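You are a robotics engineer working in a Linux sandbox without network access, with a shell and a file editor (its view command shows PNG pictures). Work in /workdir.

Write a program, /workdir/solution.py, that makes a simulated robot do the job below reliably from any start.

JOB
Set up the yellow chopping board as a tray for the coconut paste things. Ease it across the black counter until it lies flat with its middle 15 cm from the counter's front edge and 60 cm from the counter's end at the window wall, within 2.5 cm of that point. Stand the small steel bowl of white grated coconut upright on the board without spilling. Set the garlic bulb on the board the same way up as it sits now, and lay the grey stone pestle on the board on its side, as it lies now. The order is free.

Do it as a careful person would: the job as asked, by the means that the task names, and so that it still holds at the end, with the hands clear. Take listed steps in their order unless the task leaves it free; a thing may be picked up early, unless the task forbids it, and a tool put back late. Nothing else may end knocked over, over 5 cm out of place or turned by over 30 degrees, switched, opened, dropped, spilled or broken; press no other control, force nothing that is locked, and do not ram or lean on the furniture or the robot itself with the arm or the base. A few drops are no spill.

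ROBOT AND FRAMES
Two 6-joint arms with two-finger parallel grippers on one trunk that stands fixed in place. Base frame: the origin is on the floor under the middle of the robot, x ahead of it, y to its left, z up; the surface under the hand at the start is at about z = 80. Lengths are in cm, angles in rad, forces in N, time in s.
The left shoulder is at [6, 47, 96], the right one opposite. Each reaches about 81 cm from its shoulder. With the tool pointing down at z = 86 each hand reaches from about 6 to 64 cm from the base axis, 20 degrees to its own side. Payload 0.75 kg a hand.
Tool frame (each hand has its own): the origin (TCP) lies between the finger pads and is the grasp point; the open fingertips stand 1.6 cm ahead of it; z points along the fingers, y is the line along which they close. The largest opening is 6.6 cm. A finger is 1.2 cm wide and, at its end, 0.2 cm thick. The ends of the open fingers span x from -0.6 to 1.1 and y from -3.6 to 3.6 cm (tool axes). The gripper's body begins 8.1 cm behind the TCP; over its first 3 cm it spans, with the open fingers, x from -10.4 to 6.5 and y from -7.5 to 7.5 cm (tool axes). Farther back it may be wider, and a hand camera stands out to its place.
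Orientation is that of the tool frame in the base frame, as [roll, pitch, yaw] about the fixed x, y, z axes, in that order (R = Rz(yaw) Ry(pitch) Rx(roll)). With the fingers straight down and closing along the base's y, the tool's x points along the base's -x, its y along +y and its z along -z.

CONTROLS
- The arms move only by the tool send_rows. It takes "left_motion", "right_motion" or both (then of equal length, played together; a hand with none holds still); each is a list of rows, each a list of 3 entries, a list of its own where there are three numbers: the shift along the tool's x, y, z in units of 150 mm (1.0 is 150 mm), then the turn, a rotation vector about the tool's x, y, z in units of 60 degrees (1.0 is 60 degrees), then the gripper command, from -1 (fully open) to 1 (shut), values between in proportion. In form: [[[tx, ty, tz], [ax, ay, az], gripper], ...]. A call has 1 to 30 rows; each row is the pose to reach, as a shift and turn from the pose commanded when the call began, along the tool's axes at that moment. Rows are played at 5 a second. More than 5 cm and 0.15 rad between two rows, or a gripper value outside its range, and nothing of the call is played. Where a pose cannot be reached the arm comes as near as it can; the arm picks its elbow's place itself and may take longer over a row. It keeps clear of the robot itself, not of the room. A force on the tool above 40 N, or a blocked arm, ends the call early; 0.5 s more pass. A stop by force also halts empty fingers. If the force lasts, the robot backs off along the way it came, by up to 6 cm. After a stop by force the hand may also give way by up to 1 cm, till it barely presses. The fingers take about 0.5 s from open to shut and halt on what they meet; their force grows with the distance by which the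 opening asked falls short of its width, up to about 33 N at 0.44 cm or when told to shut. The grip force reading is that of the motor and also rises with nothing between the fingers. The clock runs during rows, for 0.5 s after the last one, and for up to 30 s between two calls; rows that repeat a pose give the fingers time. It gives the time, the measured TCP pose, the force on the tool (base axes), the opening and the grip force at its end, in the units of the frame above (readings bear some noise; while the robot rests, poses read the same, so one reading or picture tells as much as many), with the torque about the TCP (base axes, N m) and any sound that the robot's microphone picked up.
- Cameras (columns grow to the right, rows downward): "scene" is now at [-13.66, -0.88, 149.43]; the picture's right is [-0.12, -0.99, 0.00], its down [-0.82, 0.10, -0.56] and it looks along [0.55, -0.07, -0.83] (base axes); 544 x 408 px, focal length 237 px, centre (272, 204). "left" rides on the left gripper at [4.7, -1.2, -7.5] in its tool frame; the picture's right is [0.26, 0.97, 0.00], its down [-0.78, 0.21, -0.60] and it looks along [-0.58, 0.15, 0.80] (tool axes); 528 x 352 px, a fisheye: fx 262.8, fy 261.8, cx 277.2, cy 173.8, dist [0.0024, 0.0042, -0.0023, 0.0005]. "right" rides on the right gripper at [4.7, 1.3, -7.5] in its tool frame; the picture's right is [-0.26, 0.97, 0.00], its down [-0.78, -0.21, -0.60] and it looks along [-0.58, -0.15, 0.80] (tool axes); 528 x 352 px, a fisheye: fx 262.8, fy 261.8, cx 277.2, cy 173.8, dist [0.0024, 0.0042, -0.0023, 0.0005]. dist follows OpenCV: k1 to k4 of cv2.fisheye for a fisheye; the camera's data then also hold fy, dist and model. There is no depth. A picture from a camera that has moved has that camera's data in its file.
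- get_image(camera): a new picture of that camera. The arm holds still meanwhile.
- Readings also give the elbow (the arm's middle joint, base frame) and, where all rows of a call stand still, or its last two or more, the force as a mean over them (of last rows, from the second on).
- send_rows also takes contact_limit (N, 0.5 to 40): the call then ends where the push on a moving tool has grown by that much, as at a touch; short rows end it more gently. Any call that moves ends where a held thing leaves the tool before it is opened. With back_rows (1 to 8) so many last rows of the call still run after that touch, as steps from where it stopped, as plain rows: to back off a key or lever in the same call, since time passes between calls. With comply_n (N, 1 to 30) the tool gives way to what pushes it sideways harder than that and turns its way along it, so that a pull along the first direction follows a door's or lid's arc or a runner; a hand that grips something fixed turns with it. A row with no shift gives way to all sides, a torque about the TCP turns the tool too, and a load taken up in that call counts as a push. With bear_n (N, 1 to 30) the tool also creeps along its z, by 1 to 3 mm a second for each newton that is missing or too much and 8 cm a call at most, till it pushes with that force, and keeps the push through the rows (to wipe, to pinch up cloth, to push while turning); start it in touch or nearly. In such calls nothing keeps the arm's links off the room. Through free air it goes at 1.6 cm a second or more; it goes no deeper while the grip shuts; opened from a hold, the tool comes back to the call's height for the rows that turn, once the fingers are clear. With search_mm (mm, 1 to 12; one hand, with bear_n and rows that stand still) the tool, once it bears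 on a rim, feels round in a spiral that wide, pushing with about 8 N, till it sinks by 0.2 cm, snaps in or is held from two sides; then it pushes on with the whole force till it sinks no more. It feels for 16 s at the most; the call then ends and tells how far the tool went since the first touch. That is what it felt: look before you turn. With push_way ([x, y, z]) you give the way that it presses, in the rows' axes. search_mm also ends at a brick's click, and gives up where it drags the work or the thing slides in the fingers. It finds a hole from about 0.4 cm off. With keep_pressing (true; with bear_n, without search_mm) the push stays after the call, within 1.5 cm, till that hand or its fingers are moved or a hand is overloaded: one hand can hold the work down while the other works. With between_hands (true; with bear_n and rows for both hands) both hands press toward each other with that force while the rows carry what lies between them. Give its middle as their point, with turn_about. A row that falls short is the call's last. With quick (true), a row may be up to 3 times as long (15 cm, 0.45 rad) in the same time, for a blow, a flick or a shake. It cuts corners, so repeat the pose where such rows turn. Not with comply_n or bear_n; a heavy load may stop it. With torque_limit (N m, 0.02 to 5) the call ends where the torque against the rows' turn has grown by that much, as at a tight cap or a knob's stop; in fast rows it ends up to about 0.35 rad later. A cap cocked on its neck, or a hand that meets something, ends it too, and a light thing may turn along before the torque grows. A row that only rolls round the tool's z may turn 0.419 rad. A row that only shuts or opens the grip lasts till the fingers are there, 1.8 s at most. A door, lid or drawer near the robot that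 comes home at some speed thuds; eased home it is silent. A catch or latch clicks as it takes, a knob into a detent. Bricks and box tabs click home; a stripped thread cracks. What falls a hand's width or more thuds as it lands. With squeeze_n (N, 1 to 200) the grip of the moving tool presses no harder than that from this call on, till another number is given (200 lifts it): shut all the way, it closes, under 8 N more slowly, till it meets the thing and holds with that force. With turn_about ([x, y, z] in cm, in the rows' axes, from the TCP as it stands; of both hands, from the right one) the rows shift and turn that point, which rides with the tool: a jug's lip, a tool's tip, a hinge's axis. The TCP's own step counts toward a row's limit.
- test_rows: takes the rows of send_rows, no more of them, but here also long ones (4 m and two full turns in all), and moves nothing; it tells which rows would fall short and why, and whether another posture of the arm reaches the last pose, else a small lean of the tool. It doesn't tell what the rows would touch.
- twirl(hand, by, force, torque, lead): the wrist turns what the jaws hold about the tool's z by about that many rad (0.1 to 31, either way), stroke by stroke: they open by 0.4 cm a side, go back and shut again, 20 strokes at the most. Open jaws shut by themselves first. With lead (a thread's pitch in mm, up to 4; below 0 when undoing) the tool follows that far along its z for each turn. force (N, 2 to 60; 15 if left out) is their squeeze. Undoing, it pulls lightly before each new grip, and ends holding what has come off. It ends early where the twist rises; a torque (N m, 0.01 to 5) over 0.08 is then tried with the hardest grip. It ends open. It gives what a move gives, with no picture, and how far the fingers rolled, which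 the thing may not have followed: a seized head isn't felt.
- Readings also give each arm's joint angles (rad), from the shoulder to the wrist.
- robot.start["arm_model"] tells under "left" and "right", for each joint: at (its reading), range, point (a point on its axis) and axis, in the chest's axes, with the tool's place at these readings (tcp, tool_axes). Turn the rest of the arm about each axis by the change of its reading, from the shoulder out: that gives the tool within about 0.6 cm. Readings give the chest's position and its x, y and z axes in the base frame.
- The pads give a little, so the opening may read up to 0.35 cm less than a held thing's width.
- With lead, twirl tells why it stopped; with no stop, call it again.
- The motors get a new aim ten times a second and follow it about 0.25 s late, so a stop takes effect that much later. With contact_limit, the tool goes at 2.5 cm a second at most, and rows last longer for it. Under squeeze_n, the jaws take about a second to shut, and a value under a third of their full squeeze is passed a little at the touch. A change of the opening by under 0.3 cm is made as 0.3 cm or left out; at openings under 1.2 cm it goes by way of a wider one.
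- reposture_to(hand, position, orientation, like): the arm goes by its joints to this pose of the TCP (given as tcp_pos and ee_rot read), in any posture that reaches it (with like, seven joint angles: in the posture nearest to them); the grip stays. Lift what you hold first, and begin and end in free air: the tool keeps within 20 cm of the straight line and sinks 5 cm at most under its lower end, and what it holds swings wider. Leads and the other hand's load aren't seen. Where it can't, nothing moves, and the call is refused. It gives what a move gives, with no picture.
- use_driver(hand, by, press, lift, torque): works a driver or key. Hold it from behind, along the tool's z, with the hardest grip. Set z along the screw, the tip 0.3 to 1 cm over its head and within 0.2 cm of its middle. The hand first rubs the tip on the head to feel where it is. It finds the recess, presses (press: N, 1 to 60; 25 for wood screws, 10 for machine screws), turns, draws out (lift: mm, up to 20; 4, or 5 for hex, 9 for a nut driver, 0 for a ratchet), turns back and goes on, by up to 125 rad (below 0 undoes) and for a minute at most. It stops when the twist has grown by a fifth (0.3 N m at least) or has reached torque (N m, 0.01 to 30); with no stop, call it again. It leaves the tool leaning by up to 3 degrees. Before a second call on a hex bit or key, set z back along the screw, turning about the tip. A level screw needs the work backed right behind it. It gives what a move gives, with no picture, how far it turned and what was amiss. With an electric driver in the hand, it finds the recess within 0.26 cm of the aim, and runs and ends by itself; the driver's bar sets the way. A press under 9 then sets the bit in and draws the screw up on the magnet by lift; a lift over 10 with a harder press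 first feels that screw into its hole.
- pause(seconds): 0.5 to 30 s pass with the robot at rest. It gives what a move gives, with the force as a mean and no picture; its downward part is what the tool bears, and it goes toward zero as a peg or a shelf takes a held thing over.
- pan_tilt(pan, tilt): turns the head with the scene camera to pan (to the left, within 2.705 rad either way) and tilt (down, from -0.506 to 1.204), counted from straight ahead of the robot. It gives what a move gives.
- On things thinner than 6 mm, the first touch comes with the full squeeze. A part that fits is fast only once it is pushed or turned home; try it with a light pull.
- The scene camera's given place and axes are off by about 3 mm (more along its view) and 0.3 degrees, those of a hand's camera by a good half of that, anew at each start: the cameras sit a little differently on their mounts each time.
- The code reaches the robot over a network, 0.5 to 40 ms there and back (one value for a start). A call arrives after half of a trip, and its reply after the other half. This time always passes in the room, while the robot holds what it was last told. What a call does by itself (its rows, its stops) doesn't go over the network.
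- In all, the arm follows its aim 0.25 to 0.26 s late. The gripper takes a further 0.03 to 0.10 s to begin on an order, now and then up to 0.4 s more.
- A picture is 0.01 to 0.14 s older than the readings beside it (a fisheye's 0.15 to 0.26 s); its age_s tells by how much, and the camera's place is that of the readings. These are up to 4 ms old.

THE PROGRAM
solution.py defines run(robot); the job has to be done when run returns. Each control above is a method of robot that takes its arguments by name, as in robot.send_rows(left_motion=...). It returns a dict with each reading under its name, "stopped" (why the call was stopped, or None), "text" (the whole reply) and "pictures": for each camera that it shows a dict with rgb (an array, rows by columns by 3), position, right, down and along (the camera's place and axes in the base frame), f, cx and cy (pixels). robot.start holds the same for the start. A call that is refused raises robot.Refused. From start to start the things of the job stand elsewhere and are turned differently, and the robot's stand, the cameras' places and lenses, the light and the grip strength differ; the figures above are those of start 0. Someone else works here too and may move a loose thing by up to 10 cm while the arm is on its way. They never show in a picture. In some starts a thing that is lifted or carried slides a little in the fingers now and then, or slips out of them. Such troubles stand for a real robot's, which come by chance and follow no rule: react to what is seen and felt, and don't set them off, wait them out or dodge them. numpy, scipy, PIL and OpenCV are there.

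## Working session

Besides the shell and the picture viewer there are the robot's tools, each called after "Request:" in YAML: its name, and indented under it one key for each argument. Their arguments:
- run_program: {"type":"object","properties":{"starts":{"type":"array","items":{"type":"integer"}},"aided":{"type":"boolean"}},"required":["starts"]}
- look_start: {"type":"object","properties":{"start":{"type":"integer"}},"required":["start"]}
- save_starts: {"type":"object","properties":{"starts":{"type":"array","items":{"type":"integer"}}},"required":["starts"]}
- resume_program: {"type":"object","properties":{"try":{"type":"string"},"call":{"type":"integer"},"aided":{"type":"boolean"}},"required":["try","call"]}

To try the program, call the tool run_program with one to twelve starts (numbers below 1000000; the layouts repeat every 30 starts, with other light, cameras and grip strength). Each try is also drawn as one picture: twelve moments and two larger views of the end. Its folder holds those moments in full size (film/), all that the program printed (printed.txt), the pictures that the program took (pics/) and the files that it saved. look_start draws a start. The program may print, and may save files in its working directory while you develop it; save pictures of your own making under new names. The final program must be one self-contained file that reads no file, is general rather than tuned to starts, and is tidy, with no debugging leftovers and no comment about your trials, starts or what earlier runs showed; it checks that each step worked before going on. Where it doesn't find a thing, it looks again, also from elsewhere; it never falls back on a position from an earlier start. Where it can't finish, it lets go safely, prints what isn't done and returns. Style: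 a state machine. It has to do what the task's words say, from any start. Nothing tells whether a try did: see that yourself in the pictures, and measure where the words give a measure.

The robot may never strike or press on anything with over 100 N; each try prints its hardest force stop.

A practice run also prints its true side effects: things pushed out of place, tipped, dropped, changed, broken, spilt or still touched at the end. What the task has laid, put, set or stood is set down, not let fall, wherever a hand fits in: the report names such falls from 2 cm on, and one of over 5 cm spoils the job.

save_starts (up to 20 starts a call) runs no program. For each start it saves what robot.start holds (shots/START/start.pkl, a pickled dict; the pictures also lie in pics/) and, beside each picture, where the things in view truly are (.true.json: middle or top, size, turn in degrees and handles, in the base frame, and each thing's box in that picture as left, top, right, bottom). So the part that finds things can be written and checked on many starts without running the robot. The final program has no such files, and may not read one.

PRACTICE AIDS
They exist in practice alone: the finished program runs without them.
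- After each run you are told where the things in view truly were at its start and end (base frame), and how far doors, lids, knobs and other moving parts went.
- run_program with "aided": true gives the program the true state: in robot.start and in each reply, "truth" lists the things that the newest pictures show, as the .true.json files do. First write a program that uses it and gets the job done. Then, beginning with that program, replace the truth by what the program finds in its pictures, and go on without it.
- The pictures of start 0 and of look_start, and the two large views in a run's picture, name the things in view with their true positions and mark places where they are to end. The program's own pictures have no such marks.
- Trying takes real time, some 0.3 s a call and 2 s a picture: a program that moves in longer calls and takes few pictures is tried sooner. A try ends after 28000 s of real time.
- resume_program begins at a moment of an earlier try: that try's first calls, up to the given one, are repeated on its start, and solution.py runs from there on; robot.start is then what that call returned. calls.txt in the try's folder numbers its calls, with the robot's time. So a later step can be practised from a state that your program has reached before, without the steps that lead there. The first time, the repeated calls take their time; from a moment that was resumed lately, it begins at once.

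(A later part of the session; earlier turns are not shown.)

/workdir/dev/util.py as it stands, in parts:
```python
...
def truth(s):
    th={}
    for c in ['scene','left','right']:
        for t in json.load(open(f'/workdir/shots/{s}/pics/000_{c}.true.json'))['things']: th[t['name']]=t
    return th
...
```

```bash
cd /workdir/dev; ls; cat src/00_head.py src/10_arm.py
```

```text
a.png
an3.py
an4.py
build.py
e1.py
e2.py
e3.py
e4.py
e5.py
kin0.py
lib0.py
load.py
m0.png
m12.png
m16.png
m4.png
m8.png
ov.py
show.py
src
t_scene.py
util.py
"""Set up the yellow chopping board as a tray: slide it to its place on the counter, then set the
garlic bulb, the pestle and the bowl of coconut on it.

Lengths are in cm and angles in rad, in the robot's base frame, unless a name says otherwise.
"""
import itertools
from collections import namedtuple

import cv2
import numpy as np
from scipy import ndimage
from scipy.optimize import least_squares
from scipy.spatial.transform import Rotation

COUNTER_Z = 80.0
BOARD_HALF = np.array([10.5, 15.0])
BOARD_THICKNESS = 0.9
BOARD_Z = COUNTER_Z + BOARD_THICKNESS
GOAL_FROM_FRONT = 15.0
GOAL_FROM_END = 60.0

UP = np.array([0.0, 0.0, 1.0])
FINGERS_DOWN = np.diag([-1.0, 1.0, -1.0])
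FULL_OPENING = 6.6

Pose = namedtuple("Pose", "p R")


# ---------------------------------------------------------------- geometry

def rot_y(angle):
    c, s = np.cos(angle), np.sin(angle)
    return np.array([[c, 0.0, s], [0.0, 1.0, 0.0], [-s, 0.0, c]])


def rot_z(angle):
    c, s = np.cos(angle), np.sin(angle)
    return np.array([[c, -s, 0.0], [s, c, 0.0], [0.0, 0.0, 1.0]])


def rotation(vector):
    return Rotation.from_rotvec(vector).as_matrix()


def turn_between(a, b):
    """The rotation vector, in the axes of orientation a, that leads to orientation b."""
    return Rotation.from_matrix(a.T @ b).as_rotvec()


def norm(v):
    return np.linalg.norm(v, axis=-1)


def unit(v):
    return v / np.maximum(norm(v), 1e-9)[..., None]


def heading(v):
    return np.arctan2(v[1], v[0])


def direction(angle):
    return np.array([np.cos(angle), np.sin(angle), 0.0])


def wrap(angle, period=2 * np.pi):
    return (angle + period / 2) % period - period / 2


def at_height(p, z):
    return np.array([p[0], p[1], z])


def shifted(pose, shift):
    return Pose(pose.p + shift, pose.R)


def backed_off(pose, distance):
    return shifted(pose, -distance * pose.R[:, 2])


def between(a, b, share):
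    return Pose(a.p + share * (b.p - a.p), a.R @ rotation(share * turn_between(a.R, b.R)))


def leaning(towards, lean, spin=0.0):
    """A tool orientation with the fingers leaning from straight down towards a heading."""
    return rot_z(towards) @ rot_y(-lean) @ rot_z(spin) @ FINGERS_DOWN


# ---------------------------------------------------------------- arms

class Interrupted(Exception):
    """A move was stopped, or a step's check failed."""


class Arm:
    """One arm. Its moves allow for the dead band that friction gives the soft joints.

    Joint vectors hold: heading, upper arm from the vertical, elbow bend, roll, pitch, spin.
    """

    STIFFNESS = np.array([100.0, 160.0, 160.0, np.inf, np.inf, np.inf])     # N m / rad
    MAX_ROWS = 30

    def __init__(self, robot, side):
        self.robot, self.side = robot, side
        model = robot.start["arm_model"][side]
        points = np.array(model["point"], float)
        self.shoulder = points[1] + robot.start["chest position"]
        self.upper = norm(points[3] - points[1])
        self.fore = norm(points[5] - points[3])
        self.hand = norm(model["tcp"] - points[5])
        self.rest = Pose(self.shoulder + [26.0, 0.0, 6.0], FINGERS_DOWN)
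        self.read(robot.start)
        self.commanded = self.pose
        self.bias = np.zeros(6)
        self.opening = FULL_OPENING
        self.load = 0.0
        self.resting = False

    def read(self, reply):
        self.pose = Pose(np.array(reply[self.side + "_tcp_pos"], float),
                         Rotation.from_euler("xyz", reply[self.side + "_ee_rot"]).as_matrix())
        self.width = reply[self.side + "_gripper_width"]
        self.last = reply  #DBG

    def bearing(self, p):
        return heading(p - self.shoulder)

    def stretch(self, pose):
        return norm(pose.p - self.hand * pose.R[:, 2] - self.shoulder)

    def joints(self, pose):
        wrist = pose.p - self.hand * pose.R[:, 2] - self.shoulder
        d, a, b = norm(wrist), self.upper, self.fore
        line = np.arctan2(norm(wrist[:2]), wrist[2])
        upper = line - np.arccos(np.clip((a * a + d * d - b * b) / (2 * a * d), -1, 1))
        fore = line + np.arccos(np.clip((b * b + d * d - a * a) / (2 * b * d), -1, 1))
        m = (rot_z(heading(wrist)) @ rot_y(fore)).T @ pose.R
        roll = wrap(np.arctan2(m[1, 2], m[0, 2]), np.pi)
        m = rot_z(-roll) @ m
        pitch, spin = np.arctan2(m[0, 2], m[2, 2]), np.arctan2(m[1, 0], m[1, 1])
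        return np.array([heading(wrist), upper, fore - upper, roll, pitch, spin])

    def links(self, q):
        """The elbow's and the wrist's place and the tool's pose."""
        plane = rot_z(q[0])
        forearm = plane @ rot_y(q[1] + q[2])
        tool = forearm @ rot_z(q[3]) @ rot_y(q[4]) @ rot_z(q[5])
        elbow = self.shoulder + self.upper * (plane @ rot_y(q[1]))[:, 2]
        wrist = elbow + self.fore * forearm[:, 2]
        return elbow, wrist, Pose(wrist + self.hand * tool[:, 2], tool)

    def dead_band(self, q, press=0.0):
        """Each joint's offset from its command while it moves forward, and while it moves back."""
        elbow, wrist, tool = self.links(q)
        out = norm((wrist - self.shoulder)[:2])
        forward = np.array([-2.5, 0.29 * out - 8.0, -6.0, 0.0, -2.5, 0.0]) / 1000
        back = np.array([2.5, out + 0.5, 13.0, 0.0, 8.0, 0.0]) / 1000
        levers = np.zeros(6)
        levers[1:3] = np.array([tool.p - self.shoulder, tool.p - elbow]) @ direction(q[0]) / 100
        sag = self.bias + (self.load - press) * levers / self.STIFFNESS
        return forward + sag, back + sag

    def move(self, *waypoints, speed=10.0, press=0.0, free=True):
        """Go through the waypoints at about that speed (cm/s), pressing down with that force (N).

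        After a move in free air, what is left of the joints' error is taken into the next one.
        """
        path = self._sample([self.pose, *waypoints], speed)
        q = held = self.joints(self.pose)
        forward, back = self.dead_band(q, press)
        share = np.clip((q - self.joints(self.commanded) - forward) / (back - forward + 1e-9), 0, 1)
        moved, commands = np.zeros(6, bool), []
        for pose in path:
            previous, q = q, self.joints(pose)
            moving = np.abs(q - held) > 0.0015
            new_share = np.where(moving, q < held, share)
            if abs(new_share[1] - share[1]) > 0.5:
                commands.append(self._command(previous, new_share, press))
            share, held, moved = new_share, np.where(moving, q, held), moved | moving
            commands.append(self._command(q, share, press))
        self._play(commands)
        if free:
            error = self.joints(self.pose) - q
            self.bias[:3] += 0.7 * np.where(moved, error, 0.0)[:3]
        debug('move', self.side, path[-1].p, 'err', self.pose.p - path[-1].p, 'bias', 1000 * self.bias[:3], 'w', self.width, 'F', self.last[self.side + '_ft_force'], self.last['time'])  #DBG

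    def settle(self, pose, tolerance=0.25, speed=3.0):
        for _ in range(3):
            if norm(pose.p - self.pose.p) < tolerance:
                break
            self.move(pose, speed=speed)

    def relax(self):
        """Stop pushing: command the middle of each joint's dead band, where the arm stands."""
        self._play([self._command(self.joints(self.pose), 0.5, 0.0)] * 2)

    def set_opening(self, opening, squeeze=None, rows=1):
        self.opening = opening
        options = {} if squeeze is None else {"squeeze_n": squeeze}
        self._play([self.commanded] * rows, **options)

    def go_to_rest(self):
        """Clear the scene camera's view. The last step is absolute, so the command is known anew."""
        if self.resting:
            return
        self.move(self.rest, speed=16.0)
        self.read(self.robot.reposture_to(
            hand=self.side, position=self.rest.p.tolist(),
            orientation=Rotation.from_matrix(self.rest.R).as_euler("xyz").tolist()))
        self.commanded, self.bias, self.resting = self.rest, np.zeros(6), True

    @staticmethod
    def _sample(poses, speed):
        """One pose a row along the polyline, easing in and out."""
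        rows = [max(norm(b.p - a.p) / (speed / 5), norm(turn_between(a.R, b.R)) / 0.09, 0.01)
                for a, b in zip(poses, poses[1:])]
        ends = np.cumsum([0.0] + rows)
        steps = np.r_[0.4, 0.75, np.ones(max(int(np.ceil(ends[-1] - 2.0)), 0)), 0.6, 0.25]
        path = []
        for s in np.cumsum(steps) / steps.sum() * ends[-1]:
            i = min(np.searchsorted(ends, s) - 1, len(rows) - 1)
            path.append(between(poses[i], poses[i + 1], (s - ends[i]) / rows[i]))
        return path

    def _command(self, q, share, press):
        forward, back = self.dead_band(q, press)
        return self.links(q - forward - share * (back - forward))[2]

    def _play(self, commands, **options):
        self.resting = False
        rows = []
        for a, b in zip([self.commanded, *commands], commands):
            parts = int(max(norm(b.p - a.p) / 4.8, norm(turn_between(a.R, b.R)) / 0.14)) + 1
            rows += [between(a, b, (i + 1) / parts) for i in range(parts)]
        grip = 1.0 - 2.0 * self.opening / FULL_OPENING
        for first in range(0, len(rows), self.MAX_ROWS):
            origin, batch = self.commanded, rows[first:first + self.MAX_ROWS]
            motion = [[(origin.R.T @ (row.p - origin.p) / 15.0).tolist(),
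                       (turn_between(origin.R, row.R) / np.radians(60)).tolist(), grip]
                      for row in batch]
            reply = self.robot.send_rows(**{self.side + "_motion": motion}, **options)
            self.read(reply)
            self.commanded = batch[-1]
            debug_reply(reply, self.side)  #DBG
            if reply["stopped"]:
                self.commanded = min([origin, *batch], key=lambda row: norm(row.p - self.pose.p))
                raise Interrupted(reply["stopped"])
```

```bash
cd /workdir/dev; cat src/20_see.py src/90_debug.py
```

```text
# ---------------------------------------------------------------- shapes

class Thing:
    """A body of revolution, made of spheres, whose middle is at `centre`.

    `spheres` lists rings as (place along the axis, ring radius, sphere radius). The middle lies
    `height` above what the thing rests on. `foot` and `girth` are radii of its base and its body.
    """

    name = ""
    spheres = ()
    height = top = foot = girth = half_length = 0.0
    grain = 0.12

    def __init__(self, centre, axis=UP):
        self.centre, self.axis = np.array(centre, float), unit(np.array(axis, float))
        self.match = 0.0

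    @classmethod
    def resting(cls, place, support, yaw=0.0):
        return cls(at_height(place, support + cls.height))

    @property
    def support(self):
        return self.centre[2] - self.height

    def spine(self):
        """Points along the thing as seen from above."""
        steps = np.linspace(-1, 1, 9) if self.half_length else np.zeros(1)
        return self.centre + np.outer(steps * self.half_length, self.axis)

    def _around(self, count):
        first = unit(np.cross(self.axis, np.eye(3)[np.argmin(np.abs(self.axis))]))
        angles = np.arange(count)[:, None] * 2 * np.pi / count
        return np.cos(angles) * first + np.sin(angles) * np.cross(self.axis, first)

    def balls(self):
        centres, radii = [], []
        for along, ring, radius in self.spheres:
            points = self.centre + along * self.axis + ring * self._around(12 if ring else 1)
            centres.append(points)
            radii += [radius] * len(points)
        return np.vstack(centres), np.array(radii)

    def outline(self, eye):
        """Points of the outline as seen from the eye, and their outward normals."""
        centres, radii = self.balls()
        rays = unit(centres - eye)
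        side = unit(np.cross(rays, self.axis + 1e-6))
        angles = np.arange(20)[:, None, None] * np.pi / 10
        normals = np.cos(angles) * side + np.sin(angles) * np.cross(side, rays)
        slope = (radii / norm(centres - eye))[:, None]
        normals = normals * np.sqrt(1 - slope ** 2) - rays * slope
        points = (centres + radii[:, None] * normals).reshape(-1, 3)
        free = ~covered(points, eye, centres, radii - 0.015)
        return points[free], normals.reshape(-1, 3)[free]

    def filling(self):
        """Points well inside the thing."""
        centres, radii = self.balls()
        return centres[radii > 0.8]


class Garlic(Thing):
    name = "garlic bulb"
    spheres = ((-0.15, 0.88, 1.33), (0.25, 0.0, 1.35), (1.45, 0.0, 0.5), (1.9, 0.0, 0.36),
               (2.3, 0.0, 0.32))
    height, top, foot, girth = 1.5, 4.1, 2.0, 2.25


class Pestle(Thing):
    """Its axis points from the thin end to the thick one."""

    name = "pestle"
    spheres = tuple((s, 0.0, np.interp(s, [-6.25, -3.0, 1.0, 5.65], [1.3, 1.3, 1.45, 1.9]))
                    for s in np.linspace(-6.25, 5.65, 15))
    height, top, foot, girth, half_length = 1.65, 3.9, 1.2, 1.9, 5.9
    grain = 0.2
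    balance = 1.0

    @classmethod
    def resting(cls, place, support, yaw=0.0):
        return cls(at_height(place, support + cls.height), direction(yaw) + 0.05 * UP)


class Bowl(Thing):
    """Its middle is that of its rim, and the rim is its outline."""

    name = "coconut bowl"
    spheres = ((-1.0, 3.6, 1.6), (-1.5, 0.0, 2.6))
    height, top, foot, girth = 4.1, 4.2, 4.0, 5.5

    def outline(self, eye):
        spokes = self._around(60)
        points = self.centre + self.girth * spokes
        normals = unit(np.cross(np.cross(self.axis, spokes), points - eye))
        return points, normals * np.sign(np.sum(normals * spokes, axis=1))[:, None]

    def filling(self):
        return self.centre + np.vstack([radius * self._around(12) for radius in (1.5, 3.0, 4.5)])


class Board:
    name = "chopping board"
    grain = 0.12

    def __init__(self, centre, axis):
        self.centre, self.axis = at_height(centre, BOARD_Z), unit(at_height(axis, 0.0))
        self.match = 0.0

    @property
    def yaw(self):
        return wrap(heading(self.axis), np.pi)

    def place(self, xy):
        return self.centre + rot_z(self.yaw) @ at_height(xy, 0.0)

    def depth(self, points):
        """How far inside the board's edge the points lie, seen from above."""
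        beyond = np.abs((points - self.centre) @ rot_z(self.yaw))[..., :2] - BOARD_HALF
        return -norm(np.maximum(beyond, 0)) - np.minimum(beyond.max(axis=-1), 0)

    def outline(self, eye):
        points, normals = [], []
        for i, sign in itertools.product((0, 1), (-1, 1)):
            out, along = sign * rot_z(self.yaw)[:, i], rot_z(self.yaw)[:, 1 - i]
            steps = np.arange(1.5 - BOARD_HALF[1 - i], BOARD_HALF[1 - i] - 1.4)
            edge = self.centre + BOARD_HALF[i] * out + np.outer(steps, along)
            if (eye - edge[0]) @ out > 0:
                edge[:, 2] = COUNTER_Z
            across = unit(np.cross(along, edge - eye))
            points.append(edge)
            normals.append(across * np.sign(across @ out)[:, None])
        return np.vstack(points), np.vstack(normals)

    def filling(self):
        return np.array([self.place(BOARD_HALF * [i, j])
                         for i, j in itertools.product(np.linspace(-0.85, 0.85, 7), repeat=2)])


def covered(points, eye, centres, radii):
    """Whether each point's line of sight passes through one of the spheres."""
    along = unit(points - eye) @ (centres - eye).T
    return np.any((norm(centres - eye) ** 2 - along ** 2 < radii ** 2) & (along > 0), axis=1)


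def finger_balls(pose, opening):
    """Spheres that fill the two fingers."""
    along, radii = np.array([[1.25, 0.6, -0.2, -1.2, -2.4, -3.8, -5.4, -7.0],
                             [0.35, 0.5, 0.7, 1.0, 1.4, 1.8, 2.0, 2.0]])
    local = [np.c_[np.full(8, 0.2), sign * (opening / 2 + radii - 0.1), along] for sign in (-1, 1)]
    return pose.p + np.vstack(local) @ pose.R.T, np.tile(radii, 2)


# ---------------------------------------------------------------- pictures

class View:
    """A picture with its camera. `pale` shows white and grey things, `yellow` the board."""

    def __init__(self, picture, fingers=None):
        self.eye = np.array(picture["position"], float)
        self.axes = np.array([picture["right"], picture["down"], picture["along"]], float)
        self.focal = np.array([picture["f"], picture.get("fy", picture["f"])])
        self.middle = np.array([picture["cx"], picture["cy"]]) - 0.5
        self.distortion = picture["dist"] if picture.get("model") == "fisheye" else None
        self.fingers = fingers
        rgb = np.asarray(picture["rgb"], np.float32)
        red, green, blue = np.moveaxis(rgb, 2, 0)
        high, low = rgb.max(axis=2), rgb.min(axis=2)
        self.grey = rgb.mean(axis=2)
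        self.pale = np.maximum(low - 0.7 * np.maximum(0.72 * high - low, 0), 0)
        self.yellow = np.maximum(np.minimum(red, green) - blue - 2 * np.maximum(
            0.78 * red - green, 0) - 2 * np.maximum(green - red - 10, 0), 0)
        self.green = np.maximum(green - np.maximum(red, blue), 0)

    def project(self, points):
        local = (points - self.eye) @ self.axes.T
        if self.distortion is None:
            scale = 1 / np.maximum(local[..., 2], 1e-3)
        else:
            radius = np.maximum(norm(local[..., :2]), 1e-6)
            angle = np.arctan2(radius, local[..., 2])
            scale = angle * np.polyval(np.r_[self.distortion[::-1], 1.0], angle ** 2) / radius
        return self.middle + self.focal * local[..., :2] * scale[..., None]

    def sample(self, image, points):
        uv = self.project(points)
        return ndimage.map_coordinates(image, [uv[..., 1], uv[..., 0]], order=1, mode="nearest")

    def shows(self, points):
        uv = self.project(points)
        inside = np.all((uv > 3) & (uv < np.array(self.grey.shape[::-1]) - 4), axis=-1)
        if self.fingers is not None:
            inside &= ~covered(points, self.eye, *self.fingers) & (norm(uv - self.middle) < 265)
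        return inside

    def smoothed(self, image, size, place):
        """The image blurred over that many cm at the place."""
        return cv2.GaussianBlur(image, (0, 0), max(size * self.focal[0] / norm(place - self.eye), 0.3))


def plane_grid(xs, ys, z):
    x, y = np.meshgrid(xs, ys, indexing="ij")
    return np.stack([x, y, np.full_like(x, z)], axis=-1)


def find_edges(view, image, points, normals, reach):
    """Along each normal, the distance to the sharpest fall in the image, and its relative size."""
    step, half = 0.06, 4
    count = int(reach / step) + half
    offsets = np.arange(-count, count + 1) * step
    profiles = view.sample(image, points[:, None] + offsets[:, None] * normals[:, None])
    means = ndimage.uniform_filter1d(profiles, 2 * half - 1, axis=1, mode="nearest")
    inner, outer, offsets = means[:, :-2 * half], means[:, 2 * half:], offsets[half:-half]
    fall = (inner - outer) / np.sqrt(inner + outer + 20) * np.exp(-0.3 * (offsets / reach) ** 2)
    best = np.argmax(fall, axis=1)
    rows = np.arange(len(points))
    return offsets[best], ((inner - outer) / (inner + outer + 20))[rows, best]


def visible_outline(view, thing):
    points, normals = thing.outline(view.eye)
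    shown = view.shows(points + 0.2 * normals)
    return points[shown], normals[shown]


def fit_outline(view, image, thing, shift_spread, turn_spread, reaches=(1.0, 0.6, 0.4, 0.3, 0.3)):
    """Move the thing onto its outline in the image and rate the match from 0 to 1.

    The spreads tell how far it may be expected to shift along, and turn about, x, y and z.
    """
    image = view.smoothed(image, thing.grain, thing.centre)
    prior = np.diag(1 / np.r_[shift_spread, turn_spread])
    gone = np.zeros(6)
    thing.match = 0.0
    for reach in reaches:
        points, normals = visible_outline(view, thing)
        if len(points) < 10:
            return thing
        offsets, contrast = find_edges(view, image, points, normals, reach)
        rows = np.c_[normals, np.cross(points - thing.centre, normals)]
        trust = np.clip(contrast / 0.12, 0, 1) * np.sqrt(40 / len(points)) / 0.15
        change = np.zeros(6)
        for scale in (reach, 0.4 * reach, 0.15, 0.12):
            weights = trust / np.sqrt(1 + ((offsets - rows @ change) / scale) ** 2)
            change = np.linalg.lstsq(np.vstack([rows * weights[:, None], prior]),
                                     np.r_[offsets * weights, -prior @ gone], rcond=None)[0]
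        gone += change
        thing.centre, thing.axis = thing.centre + change[:3], rotation(change[3:]) @ thing.axis
    points, normals = visible_outline(view, thing)
    filling = thing.filling()
    filling = filling[view.shows(filling)]
    if len(points) >= 10 and len(filling):
        offsets, contrast = find_edges(view, image, points, normals, 0.7)
        outside = np.median(view.sample(image, points + 0.8 * normals))
        inside = view.sample(image, filling)
        on_edge = np.clip(contrast / 0.12, 0, 1) * np.exp(-(offsets / 0.4) ** 4)
        thing.match = np.mean(on_edge) * np.mean(np.clip((inside / (outside + 5) - 1) / 0.4, 0, 1))
        thing.brightness = np.median(inside)
    return thing


def find_goal(view):
    """The place for the board's middle, from the counter's front edge and its end, or None."""
    step = 0.1
    xs, ys = np.arange(10.0, 48.0, step), np.arange(-50.0, 45.0, 1.0)
    image = np.log(view.grey + 10)

    def falls(yaw):
        strip = view.sample(image, plane_grid(xs, ys, COUNTER_Z) @ rot_z(yaw).T)
        return np.median(ndimage.gaussian_filter1d(strip, 3.0, axis=0, order=1), axis=1) / step

    yaw = max(np.radians(np.arange(-8, 8.1, 0.5)), key=lambda a: np.sum(falls(a) ** 2))
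    fall = falls(yaw)
    peaks = np.flatnonzero((fall == ndimage.maximum_filter1d(fall, 15)) & (fall > 0.13))
    if not len(peaks):
        return None
    front = xs[peaks[-1]]
    ys = np.arange(-95.0, -35.0, step)
    strip = view.sample(view.grey, plane_grid(front + np.arange(2.0, 18.0, 0.5), ys, COUNTER_Z)
                        @ rot_z(yaw).T)
    rise = -np.median(ndimage.gaussian_filter1d(strip, 3.0, axis=1, order=1), axis=0) / step
    if rise.max() < 40:
        return None
    debug('edges', front, ys[np.argmax(rise)], np.degrees(yaw), fall[peaks[-1]], fall[peaks[-1] + 12:].max(), rise.max())  #DBG
    return rot_z(yaw) @ [front + GOAL_FROM_FRONT, ys[np.argmax(rise)] + GOAL_FROM_END, BOARD_Z]


def find_board(view, area):
    grid = plane_grid(*area, BOARD_Z)
    yellow = view.sample(view.yellow, grid)
    mask = ndimage.binary_opening(yellow > max(0.5 * np.percentile(yellow, 98), 40), iterations=2)
    labels, count = ndimage.label(mask)
    if not count:
        return None
    sizes = np.bincount(labels.ravel())[1:]
    points = grid[np.isin(labels, 1 + np.flatnonzero(sizes > 0.1 * sizes.max()))]
    centre, sides, degrees = cv2.minAreaRect(points[:, :2].astype(np.float32))
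    board = Board(centre, direction(np.radians(degrees + (90 if sides[0] > sides[1] else 0))))
    fit_outline(view, view.yellow, board, [3, 3, 1e-3], [1e-4, 1e-4, 0.2], (1.5, 1.0, 0.6, 0.5))
    return board if board.match > 0.35 else None


def find_thing(view, kind, area, board, known):
    """Search the counter for a thing of this kind, apart from those that are known already."""
    grid = plane_grid(*area, COUNTER_Z + kind.height + 0.4)
    cell = area[0][1] - area[0][0]
    pale = view.sample(view.pale, grid)
    dark = np.median(pale)
    image = np.maximum(view.pale, dark)
    lit = np.clip((pale / dark - 1.25) / (2.0 if kind is Garlic else 0.9), 0, 1).astype(np.float32)
    for other in known:
        centres, radii = other.balls()
        lit[covered(grid.reshape(-1, 3), view.eye, centres, radii + 0.5).reshape(lit.shape)] = 0
    span = np.arange(-32, 33) * cell
    yaws = np.radians(np.arange(0, 180, 10)) if kind.half_length else [0.0]
    scores = []
    for yaw in yaws:
        local = np.abs(plane_grid(span, span, 0.0) @ rot_z(yaw))
        away = np.hypot(np.maximum(local[..., 0] - kind.half_length, 0), local[..., 1]) - kind.girth
        inside, around = away < -0.4, (away > 0.5) & (away < 1.7)
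        kernel = inside / inside.sum() - around / around.sum()
        scores.append(cv2.filter2D(lit, -1, kernel.astype(np.float32)))
    score, best_yaw = np.max(scores, axis=0), np.argmax(scores, axis=0)
    peaks = np.argwhere((score == ndimage.maximum_filter(score, 13)) & (score > 0.25))
    found = []
    for i, j in sorted(peaks, key=lambda ij: -score[tuple(ij)])[:4]:
        support = BOARD_Z if board and board.depth(grid[i, j]) > 0 else COUNTER_Z
        ray = grid[i, j] - view.eye
        place = view.eye + ray * (support + kind.height - view.eye[2]) / ray[2]
        for flip in (0.0, np.pi) if kind.half_length else (0.0,):
            thing = kind.resting(place, support, yaws[best_yaw[i, j]] + flip)
            fit_outline(view, image, thing, [2, 2, 1e-3], [1e-4, 1e-4, 0.2])
            thing.rank = thing.match + 0.5 * score[i, j]  #DBG
            found.append((thing.match + 0.5 * score[i, j], thing))
    debug('cand', kind.name, [(t.centre[:2].round(1).tolist(), round(float(t.match), 2), round(float(2 * (r - t.match)), 2)) for r, t in found])  #DBG
    best = max(found, key=lambda entry: entry[0], default=(0, None))[1]
    return best if best and best.match > 0.4 else None

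import pickle  #DBG
np.set_printoptions(precision=2, suppress=True, linewidth=220)  #DBG
LOG = []; TRUTH = {}; NOTES = []  #DBG
def debug(*a):  #DBG
    NOTES.append(' '.join(str(np.round(x, 2)) if isinstance(x, (float, np.floating)) else str(x) for x in a))  #DBG
    open('notes.txt', 'a').write(NOTES[-1] + '\n')  #DBG
def debug_reply(reply, side):  #DBG
    if reply['stopped']: debug('STOPPED', reply['stopped'])  #DBG
    extra = [l for l in reply['text'].split('\n') if not l.startswith(('left', 'right', 'time', 'chest', 'head', 'stopped'))]  #DBG
    if extra: debug('TEXT', extra)  #DBG
def debug_picture(reply, camera, tag, arm=None, **more):  #DBG
    seen = {t['name']: t for t in reply.get('truth') or []}  #DBG
    TRUTH.update(seen)  #DBG
    LOG.append(dict(camera=camera, tag=tag, pic=reply['pictures'][camera], truth=dict(TRUTH), seen=list(seen), pose=arm and tuple(arm.pose), width=arm and arm.width, **more))  #DBG
    s = ' '.join(f"{n.split()[0][:4]}{seen[n]['centre']}y{seen[n]['yaw']:.0f}t{seen[n]['tilt']}" for n in ('yellow chopping board', 'garlic bulb', 'pestle', 'coconut bowl') if n in seen)  #DBG
    debug('PIC', len(LOG) - 1, camera, tag, s)  #DBG
def debug_save():  #DBG
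    pickle.dump(LOG, open('log.pkl', 'wb'))  #DBG
```

```bash
cd /workdir/dev; cat util.py load.py t_scene.py show.py build.py e5.py
```

```text
import json,pickle,numpy as np,cv2
def truth(s):
    th={}
    for c in ['scene','left','right']:
        for t in json.load(open(f'/workdir/shots/{s}/pics/000_{c}.true.json'))['things']: th[t['name']]=t
    return th
def start(s): return pickle.load(open(f'/workdir/shots/{s}/start.pkl','rb'))
def loadpic(path):
    p=json.load(open(path[:-4]+'.json'))
    for k in ['position','right','down','along','dist']:
        if k in p: p[k]=np.array(p[k],float)
    p['rgb']=cv2.imread(path)[:,:,::-1].copy()
    return p
def proj(p,P):
    d=np.asarray(P,float)-p['position']
    x,y,z=d@p['right'],d@p['down'],d@p['along']
    if p.get('model')=='fisheye':
        r=np.hypot(x,y)+1e-9; th=np.arctan2(r,z); k=p['dist']
        td=th*(1+k[0]*th**2+k[1]*th**4+k[2]*th**6+k[3]*th**8)
        return np.stack([p['cx']+p['f']*td*x/r,p['cy']+p['fy']*td*y/r],-1)
    return np.stack([p['cx']+p['f']*x/z,p['cy']+p['f']*y/z],-1)
def ortho(p,x0,x1,y0,y1,z,res):
    xs=np.arange(x1,x0,-res); ys=np.arange(y1,y0,-res)
    X,Y=np.meshgrid(xs,ys,indexing='ij')
    uv=proj(p,np.stack([X,Y,np.full_like(X,z)],-1)).astype(np.float32)
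    return cv2.remap(p['rgb'],uv[...,0],uv[...,1],cv2.INTER_CUBIC)
def grid(ims,n):
    ims=list(ims)
    while len(ims)%n: ims.append(np.zeros_like(ims[0]))
    return np.vstack([np.hstack(ims[i:i+n]) for i in range(0,len(ims),n)])
def scatter(x,y,c=None,title='',W=400,H=280):
    im=np.full((H,W,3),255,np.uint8); x=np.asarray(x,float); y=np.asarray(y,float)
    x0,x1,y0,y1=x.min(),x.max(),y.min(),y.max()
    c=np.arange(len(x)) if c is None else np.asarray(c,float)
    col=cv2.applyColorMap((255*(c-c.min())/(np.ptp(c)+1e-9)).astype(np.uint8)[:,None],cv2.COLORMAP_JET)[:,0]
    X=lambda v:int(40+(W-50)*(v-x0)/(x1-x0+1e-9)); Y=lambda v:int(H-20-(H-40)*(v-y0)/(y1-y0+1e-9))
    for v in np.linspace(x0,x1,5): cv2.line(im,(X(v),20),(X(v),H-20),(225,)*3); cv2.putText(im,'%.3g'%v,(X(v)-18,H-5),0,.38,(0,0,0))
    for v in np.linspace(y0,y1,5): cv2.line(im,(40,Y(v)),(W-10,Y(v)),(225,)*3); cv2.putText(im,'%.3g'%v,(0,Y(v)+4),0,.38,(0,0,0))
    for a,b,k in zip(x,y,col): cv2.circle(im,(X(a),Y(b)),2,tuple(map(int,k)),-1)
    cv2.putText(im,title,(50,13),0,.45,(0,0,0)); return im
import sys,glob; sys.path.insert(0,'/workdir/dev')
from util import *
for f in sorted(glob.glob('/workdir/dev/src/[0-9]*.py')): exec(compile(open(f).read(),f,'exec'))
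MSG=[]
def debug(*a): MSG.append(' '.join(str(np.round(x,2)) if isinstance(x,(float,np.floating)) else str(x) for x in a))
def draw(pic,things,sc=1.5,fingers=None,gamma=.7):
    v=View(pic,fingers); im=cv2.resize(pic['rgb'][:,:,::-1],None,fx=sc,fy=sc,interpolation=cv2.INTER_CUBIC)
    im=np.clip(255*(im/255.)**gamma,0,255).astype(np.uint8)
    for t in things:
        if t is None: continue
        P,_=t.outline(v.eye)
        for (u,w),ok in zip(v.project(P),v.shows(P)): cv2.circle(im,(int((u+.5)*sc),int((w+.5)*sc)),1,(0,0,255) if ok else (255,100,0),-1)
    return im
def true_things(th):
    out={}
    for K,n in ((Garlic,'garlic bulb'),(Pestle,'pestle'),(Bowl,'coconut bowl')):
        if n not in th: continue
        t=th[n]; out[K]=K.resting(t['centre'],t['foot_top_z'][0] if t['tilt']<2 else t['centre'][2]-t['size'][2]/2,np.radians(t['yaw']))
    t=th['yellow chopping board']; out[Board]=Board(t['centre'],direction(np.radians(t['yaw'])))
    return out
exec(open('/workdir/dev/load.py').read())
import time
for s in range(20):
    p=start(s)['pictures']['scene']; th=truth(s); T=true_things(th); v=View(p); MSG.clear(); t0=time.time()
    g=find_goal(v); tg=np.array(th['counter front strip']['top'])+[2,-45,0]
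    area=(np.arange(tg[0]-19,tg[0]+27,.3),np.arange(tg[1]-56,tg[1]+62,.3))
    b=find_board(v,area); line=f'{s:2d} goal {(g-tg)[:2] if g is not None else None} board {(b.centre-T[Board].centre)[:2]} {np.degrees(b.yaw):.1f} m{b.match:.2f}'
    known=[]
    for K in (Bowl,Garlic,Pestle):
        t=find_thing(v,K,area,b,known)
        if t: known.append(t); line+=f' | {K.name[:4]} {(t.centre-T[K].centre)[:2]} m{t.match:.2f}'+(f' {np.degrees(wrap(heading(t.axis)-heading(T[K].axis))):.0f}' if K is Pestle else '')
        else: line+=f' | {K.name[:4]} None'
    print(line.replace('  ',' '),'%.1fs'%(time.time()-t0), MSG[0][-18:])
import sys,cv2,numpy as np
sys.path.insert(0,'/workdir/dev')
from util import grid
# show.py scale ncol files...
sc=float(sys.argv[1]); n=int(sys.argv[2]); ims=[]
for f in sys.argv[3:]:
    im=cv2.imread(f); im=cv2.resize(im,None,fx=sc,fy=sc,interpolation=cv2.INTER_CUBIC if sc>1 else cv2.INTER_AREA)
    cv2.putText(im,f.split('/')[-1][:-4],(5,18),0,.55,(0,0,255),2); ims.append(im)
H=max(i.shape[0] for i in ims); W=max(i.shape[1] for i in ims)
ims=[np.pad(i,((0,H-i.shape[0]),(0,W-i.shape[1]),(0,0))) for i in ims]
cv2.imwrite('/workdir/dev/a.png',grid(ims,n))
"""build.py [final] files...: concatenates dev/src into solution.py"""
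import sys,glob,re
final='final' in sys.argv
files=[a for a in sys.argv[1:] if a.endswith('.py')] or sorted(glob.glob('/workdir/dev/src/[0-9]*.py'))
text=''.join(open(f).read() for f in files)
if final:
    text=''.join(l for l in text.splitlines(True) if '#DBG' not in l).rstrip()+'\n'
    text=re.sub(r'\n{4,}','\n\n\n',text)
open('/workdir/solution.py','w').write(text); compile(text,'solution.py','exec'); print(len(text.splitlines()),'lines')
def run(robot):
    A={s:Arm(robot,s) for s in ('left','right')}
    def pic(c,tag,arm=None): debug_picture(robot.get_image(camera=c),c,tag,arm)
    T=lambda n:np.array(TRUTH[n]['centre'])
    for a in A.values(): a.go_to_rest()
    robot.pan_tilt(pan=0,tilt=0.85); pic('scene','survey')
    # bowl with several leans
    a=A['right']
    for lean in (4,12,20):
        w=T('coconut bowl'); b=a.bearing(w); R=leaning(b,np.radians(lean),-np.pi/2)
        g=Pose(w+[0,0,2.1]-5.3*direction(b)+0.5*R[:,2],R)
        a.opening=4.0
        a.move(backed_off(g,9)); a.settle(backed_off(g,9)); pic('right','bowl far',a)
        a.move(g,speed=4); a.settle(g); pic('right','bowl at',a)
        a.set_opening(0,squeeze=20,rows=3); pic('right','bowl grip %d'%lean,a)
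        a.load=1.0; up=shifted(a.pose,2.5*UP); a.move(up,speed=3); a.settle(up); pic('right','bowl up',a)
        a.move(shifted(g,-.8*UP),speed=2,free=False); pic('right','bowl down',a)
        a.load=0; a.relax(); a.set_opening(4.0); pic('right','bowl free',a)
        a.move(backed_off(a.pose,9),speed=5)
    a.go_to_rest()
    a=A['left']; p=T('pestle'); ax=unit((p-TRUTH['pestle']['handles'][0])*[1,1,0]); b=a.bearing(p)
    R=leaning(b+wrap(heading(ax)-b,np.pi),np.radians(15)); g=Pose(at_height(p+ax,82.2),R)
    a.move(backed_off(g,9)); a.settle(backed_off(g,9)); pic('left','pestle far',a)
    a.move(g,speed=4); a.settle(g); pic('left','pestle at',a)
    a.set_opening(0,squeeze=200,rows=3); pic('left','pestle grip',a)
    up=shifted(a.pose,3*UP); a.move(up,speed=3,free=False); pic('left','pestle up',a)
    a.load=3; a.move(up,speed=3); a.settle(up)
    bd=T('yellow chopping board'); s=Pose(at_height(bd+[0,7,0],up.p[2]),leaning(-.4,np.radians(15)))
    a.move(between(up,s,.5),speed=6); a.move(s,speed=6); pic('left','pestle over',a)
    a.move(Pose(at_height(s.p,82.3),s.R),speed=2,free=False); pic('left','pestle down',a)
    a.load=0; a.relax(); a.set_opening(5.5); pic('left','pestle free',a)
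    a.move(backed_off(a.pose,9),speed=5); a.go_to_rest(); pic('scene','survey')
    a=A['right']; goal=np.array(TRUTH['counter front strip']['top'])+[2,-45,0]
    R=leaning(a.bearing(bd),np.radians(25)); a.opening=0
    a.move(Pose(at_height(bd,92),R)); a.move(Pose(at_height(bd,84),R),speed=5)
    a.move(Pose(at_height(bd,81.6),R),speed=2,free=False)
    z=a.pose.p[2]; t=Pose(a.pose.p+(goal-bd)*[1,1,0],R)
    a.move(a.pose,press=6,free=False)
    a.move(between(a.pose,t,.5),press=6,speed=3,free=False); pic('scene','drag')
    a.move(t,press=6,speed=3,free=False); pic('scene','drag')
    a.relax(); a.move(shifted(a.pose,8*UP),speed=4); a.go_to_rest(); pic('scene','survey')
    debug_save()
```

View /workdir/start0/pics/000_scene.png

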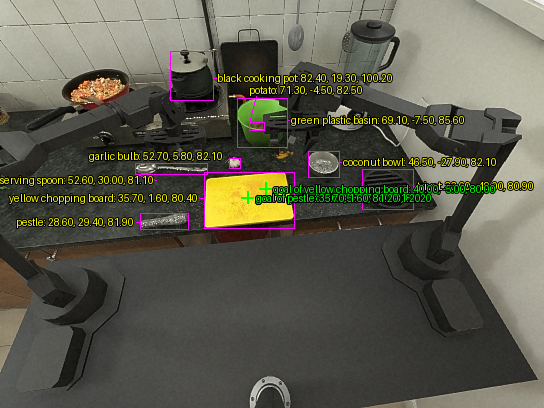

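```bash
cd /workdir/dev; python -c "
from util import *
for s in range(20):
    th=truth(s); g=np.array(th['counter front strip']['top'])+[2,-45,0]
    f=lambda n:(np.round(th[n]['centre'][:2],0).astype(int).tolist() if n in th else None)
    print(s,'goal',g[:2],'board',f('yellow chopping board'),'garlic',f('garlic bulb'),'bowl',f('coconut bowl'),'pestle',f('pestle'),round(th['pestle']['yaw']) if 'pestle' in th else None, {n.split()[0]:f(n) for n in th if any(k in n for k in ('spoon','trivet','basin')) and 'centre' in th[n]})
print(list(truth(0)))
"; ls /workdir/shots /workdir/runs
```

```text
0 goal [40. -5.] board [36, 2] garlic [53, 6] bowl [46, -28] pestle [29, 29] -87 {'serving': [53, 30], 'green': [69, -8], 'trivet': [34, -49]}
1 goal [45. -5.] board [40, 10] garlic [61, 2] bowl [62, -29] pestle [41, 32] -31 {'serving': [60, 30], 'trivet': [41, -49]}
2 goal [ 45. -10.] board [38, -6] garlic [54, -10] bowl [49, -34] pestle [45, 22] -177 {'trivet': [40, -54], 'serving': [59, 25]}
3 goal [45. -5.] board [38, 6] garlic [59, -10] bowl [39, -29] pestle [46, 34] -130 {'serving': [58, 30]}
4 goal [45. -5.] board [39, 10] garlic [58, 7] bowl [58, -30] pestle [45, 34] -124 {'serving': [59, 30], 'trivet': [40, -49]}
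5 goal [40. -5.] board [34, -12] garlic [53, -12] bowl [56, -28] pestle [30, 24] 134 {'trivet': [36, -49]}
6 goal [40. -5.] board [35, -1] garlic [54, -7] bowl [41, -30] pestle [34, 27] -90 {'trivet': [36, -49], 'serving': [55, 30], 'green': [71, -8]}
7 goal [40. -5.] board [34, 3] garlic [55, 10] bowl [44, -31] pestle [36, 38] -116 {'green': [71, -8], 'trivet': [35, -49]}
8 goal [40. -5.] board [33, 3] garlic [55, 11] bowl [33, -30] pestle [38, 35] 44 {'green': [72, -8], 'trivet': [36, -49]}
9 goal [ 40. -10.] board [33, -9] garlic [48, 4] bowl [38, -37] pestle [42, 23] 152 {'serving': [55, 25], 'green': [71, -12]}
10 goal [45. -5.] board [40, -2] garlic [68, 10] bowl [36, -29] pestle [40, 30] -33 {}
11 goal [40. -5.] board [35, 3] garlic [53, 0] bowl [39, -31] pestle [43, 30] -80 {'serving': [53, 30], 'green': [69, -8], 'trivet': [34, -49]}
12 goal [35. -5.] board [30, 6] garlic [51, -6] bowl [32, -30] pestle [34, 30] 26 {'serving': [50, 30]}
13 goal [ 40. -10.] board [39, 1] garlic [59, 5] bowl [56, -39] pestle [32, 27] 118 {'serving': [57, 25], 'trivet': [38, -54]}
14 goal [40. -5.] board [37, 1] garlic [54, 2] bowl [54, -34] pestle [44, 36] -112 {'serving': [54, 30]}
15 goal [40. -5.] board [34, 5] garlic [49, 5] bowl [35, -29] pestle [42, 31] -157 {'serving': [55, 30]}
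16 goal [ 40. -10.] board [38, 0] garlic [56, 5] bowl [34, -34] pestle [32, 28] -43 {'serving': [54, 25], 'green': [70, -12], 'trivet': [35, -54]}
17 goal [40. -5.] board [33, 11] garlic [51, -7] bowl [49, -34] pestle [31, 35] 150 {'serving': [52, 30]}
18 goal [45. -5.] board [40, 3] garlic [57, -5] bowl [59, -30] pestle [46, 30] 113 {'serving': [58, 30], 'trivet': [39, -49]}
19 goal [40. -5.] board [37, 2] garlic [60, 10] bowl [50, -32] pestle [30, 23] 12 {'serving': [54, 30], 'green': [70, -8]}
['yellow chopping board', 'counter front strip', 'coconut bowl', 'garlic bulb', 'pestle', 'serving spoon', 'right burner knob', 'green plastic basin', 'small steel bowl', 'trivet', 'potato', 'black cooking pot']
/workdir/runs:
002_start1
003_start0
004_start0
005_start0
006_start1
006_start2
006_start3
006_start4
007_start6

/workdir/shots:
0
1
10
11
12
13
14
15
16
17
18
19
2
3
4
5
6
7
8
9
```

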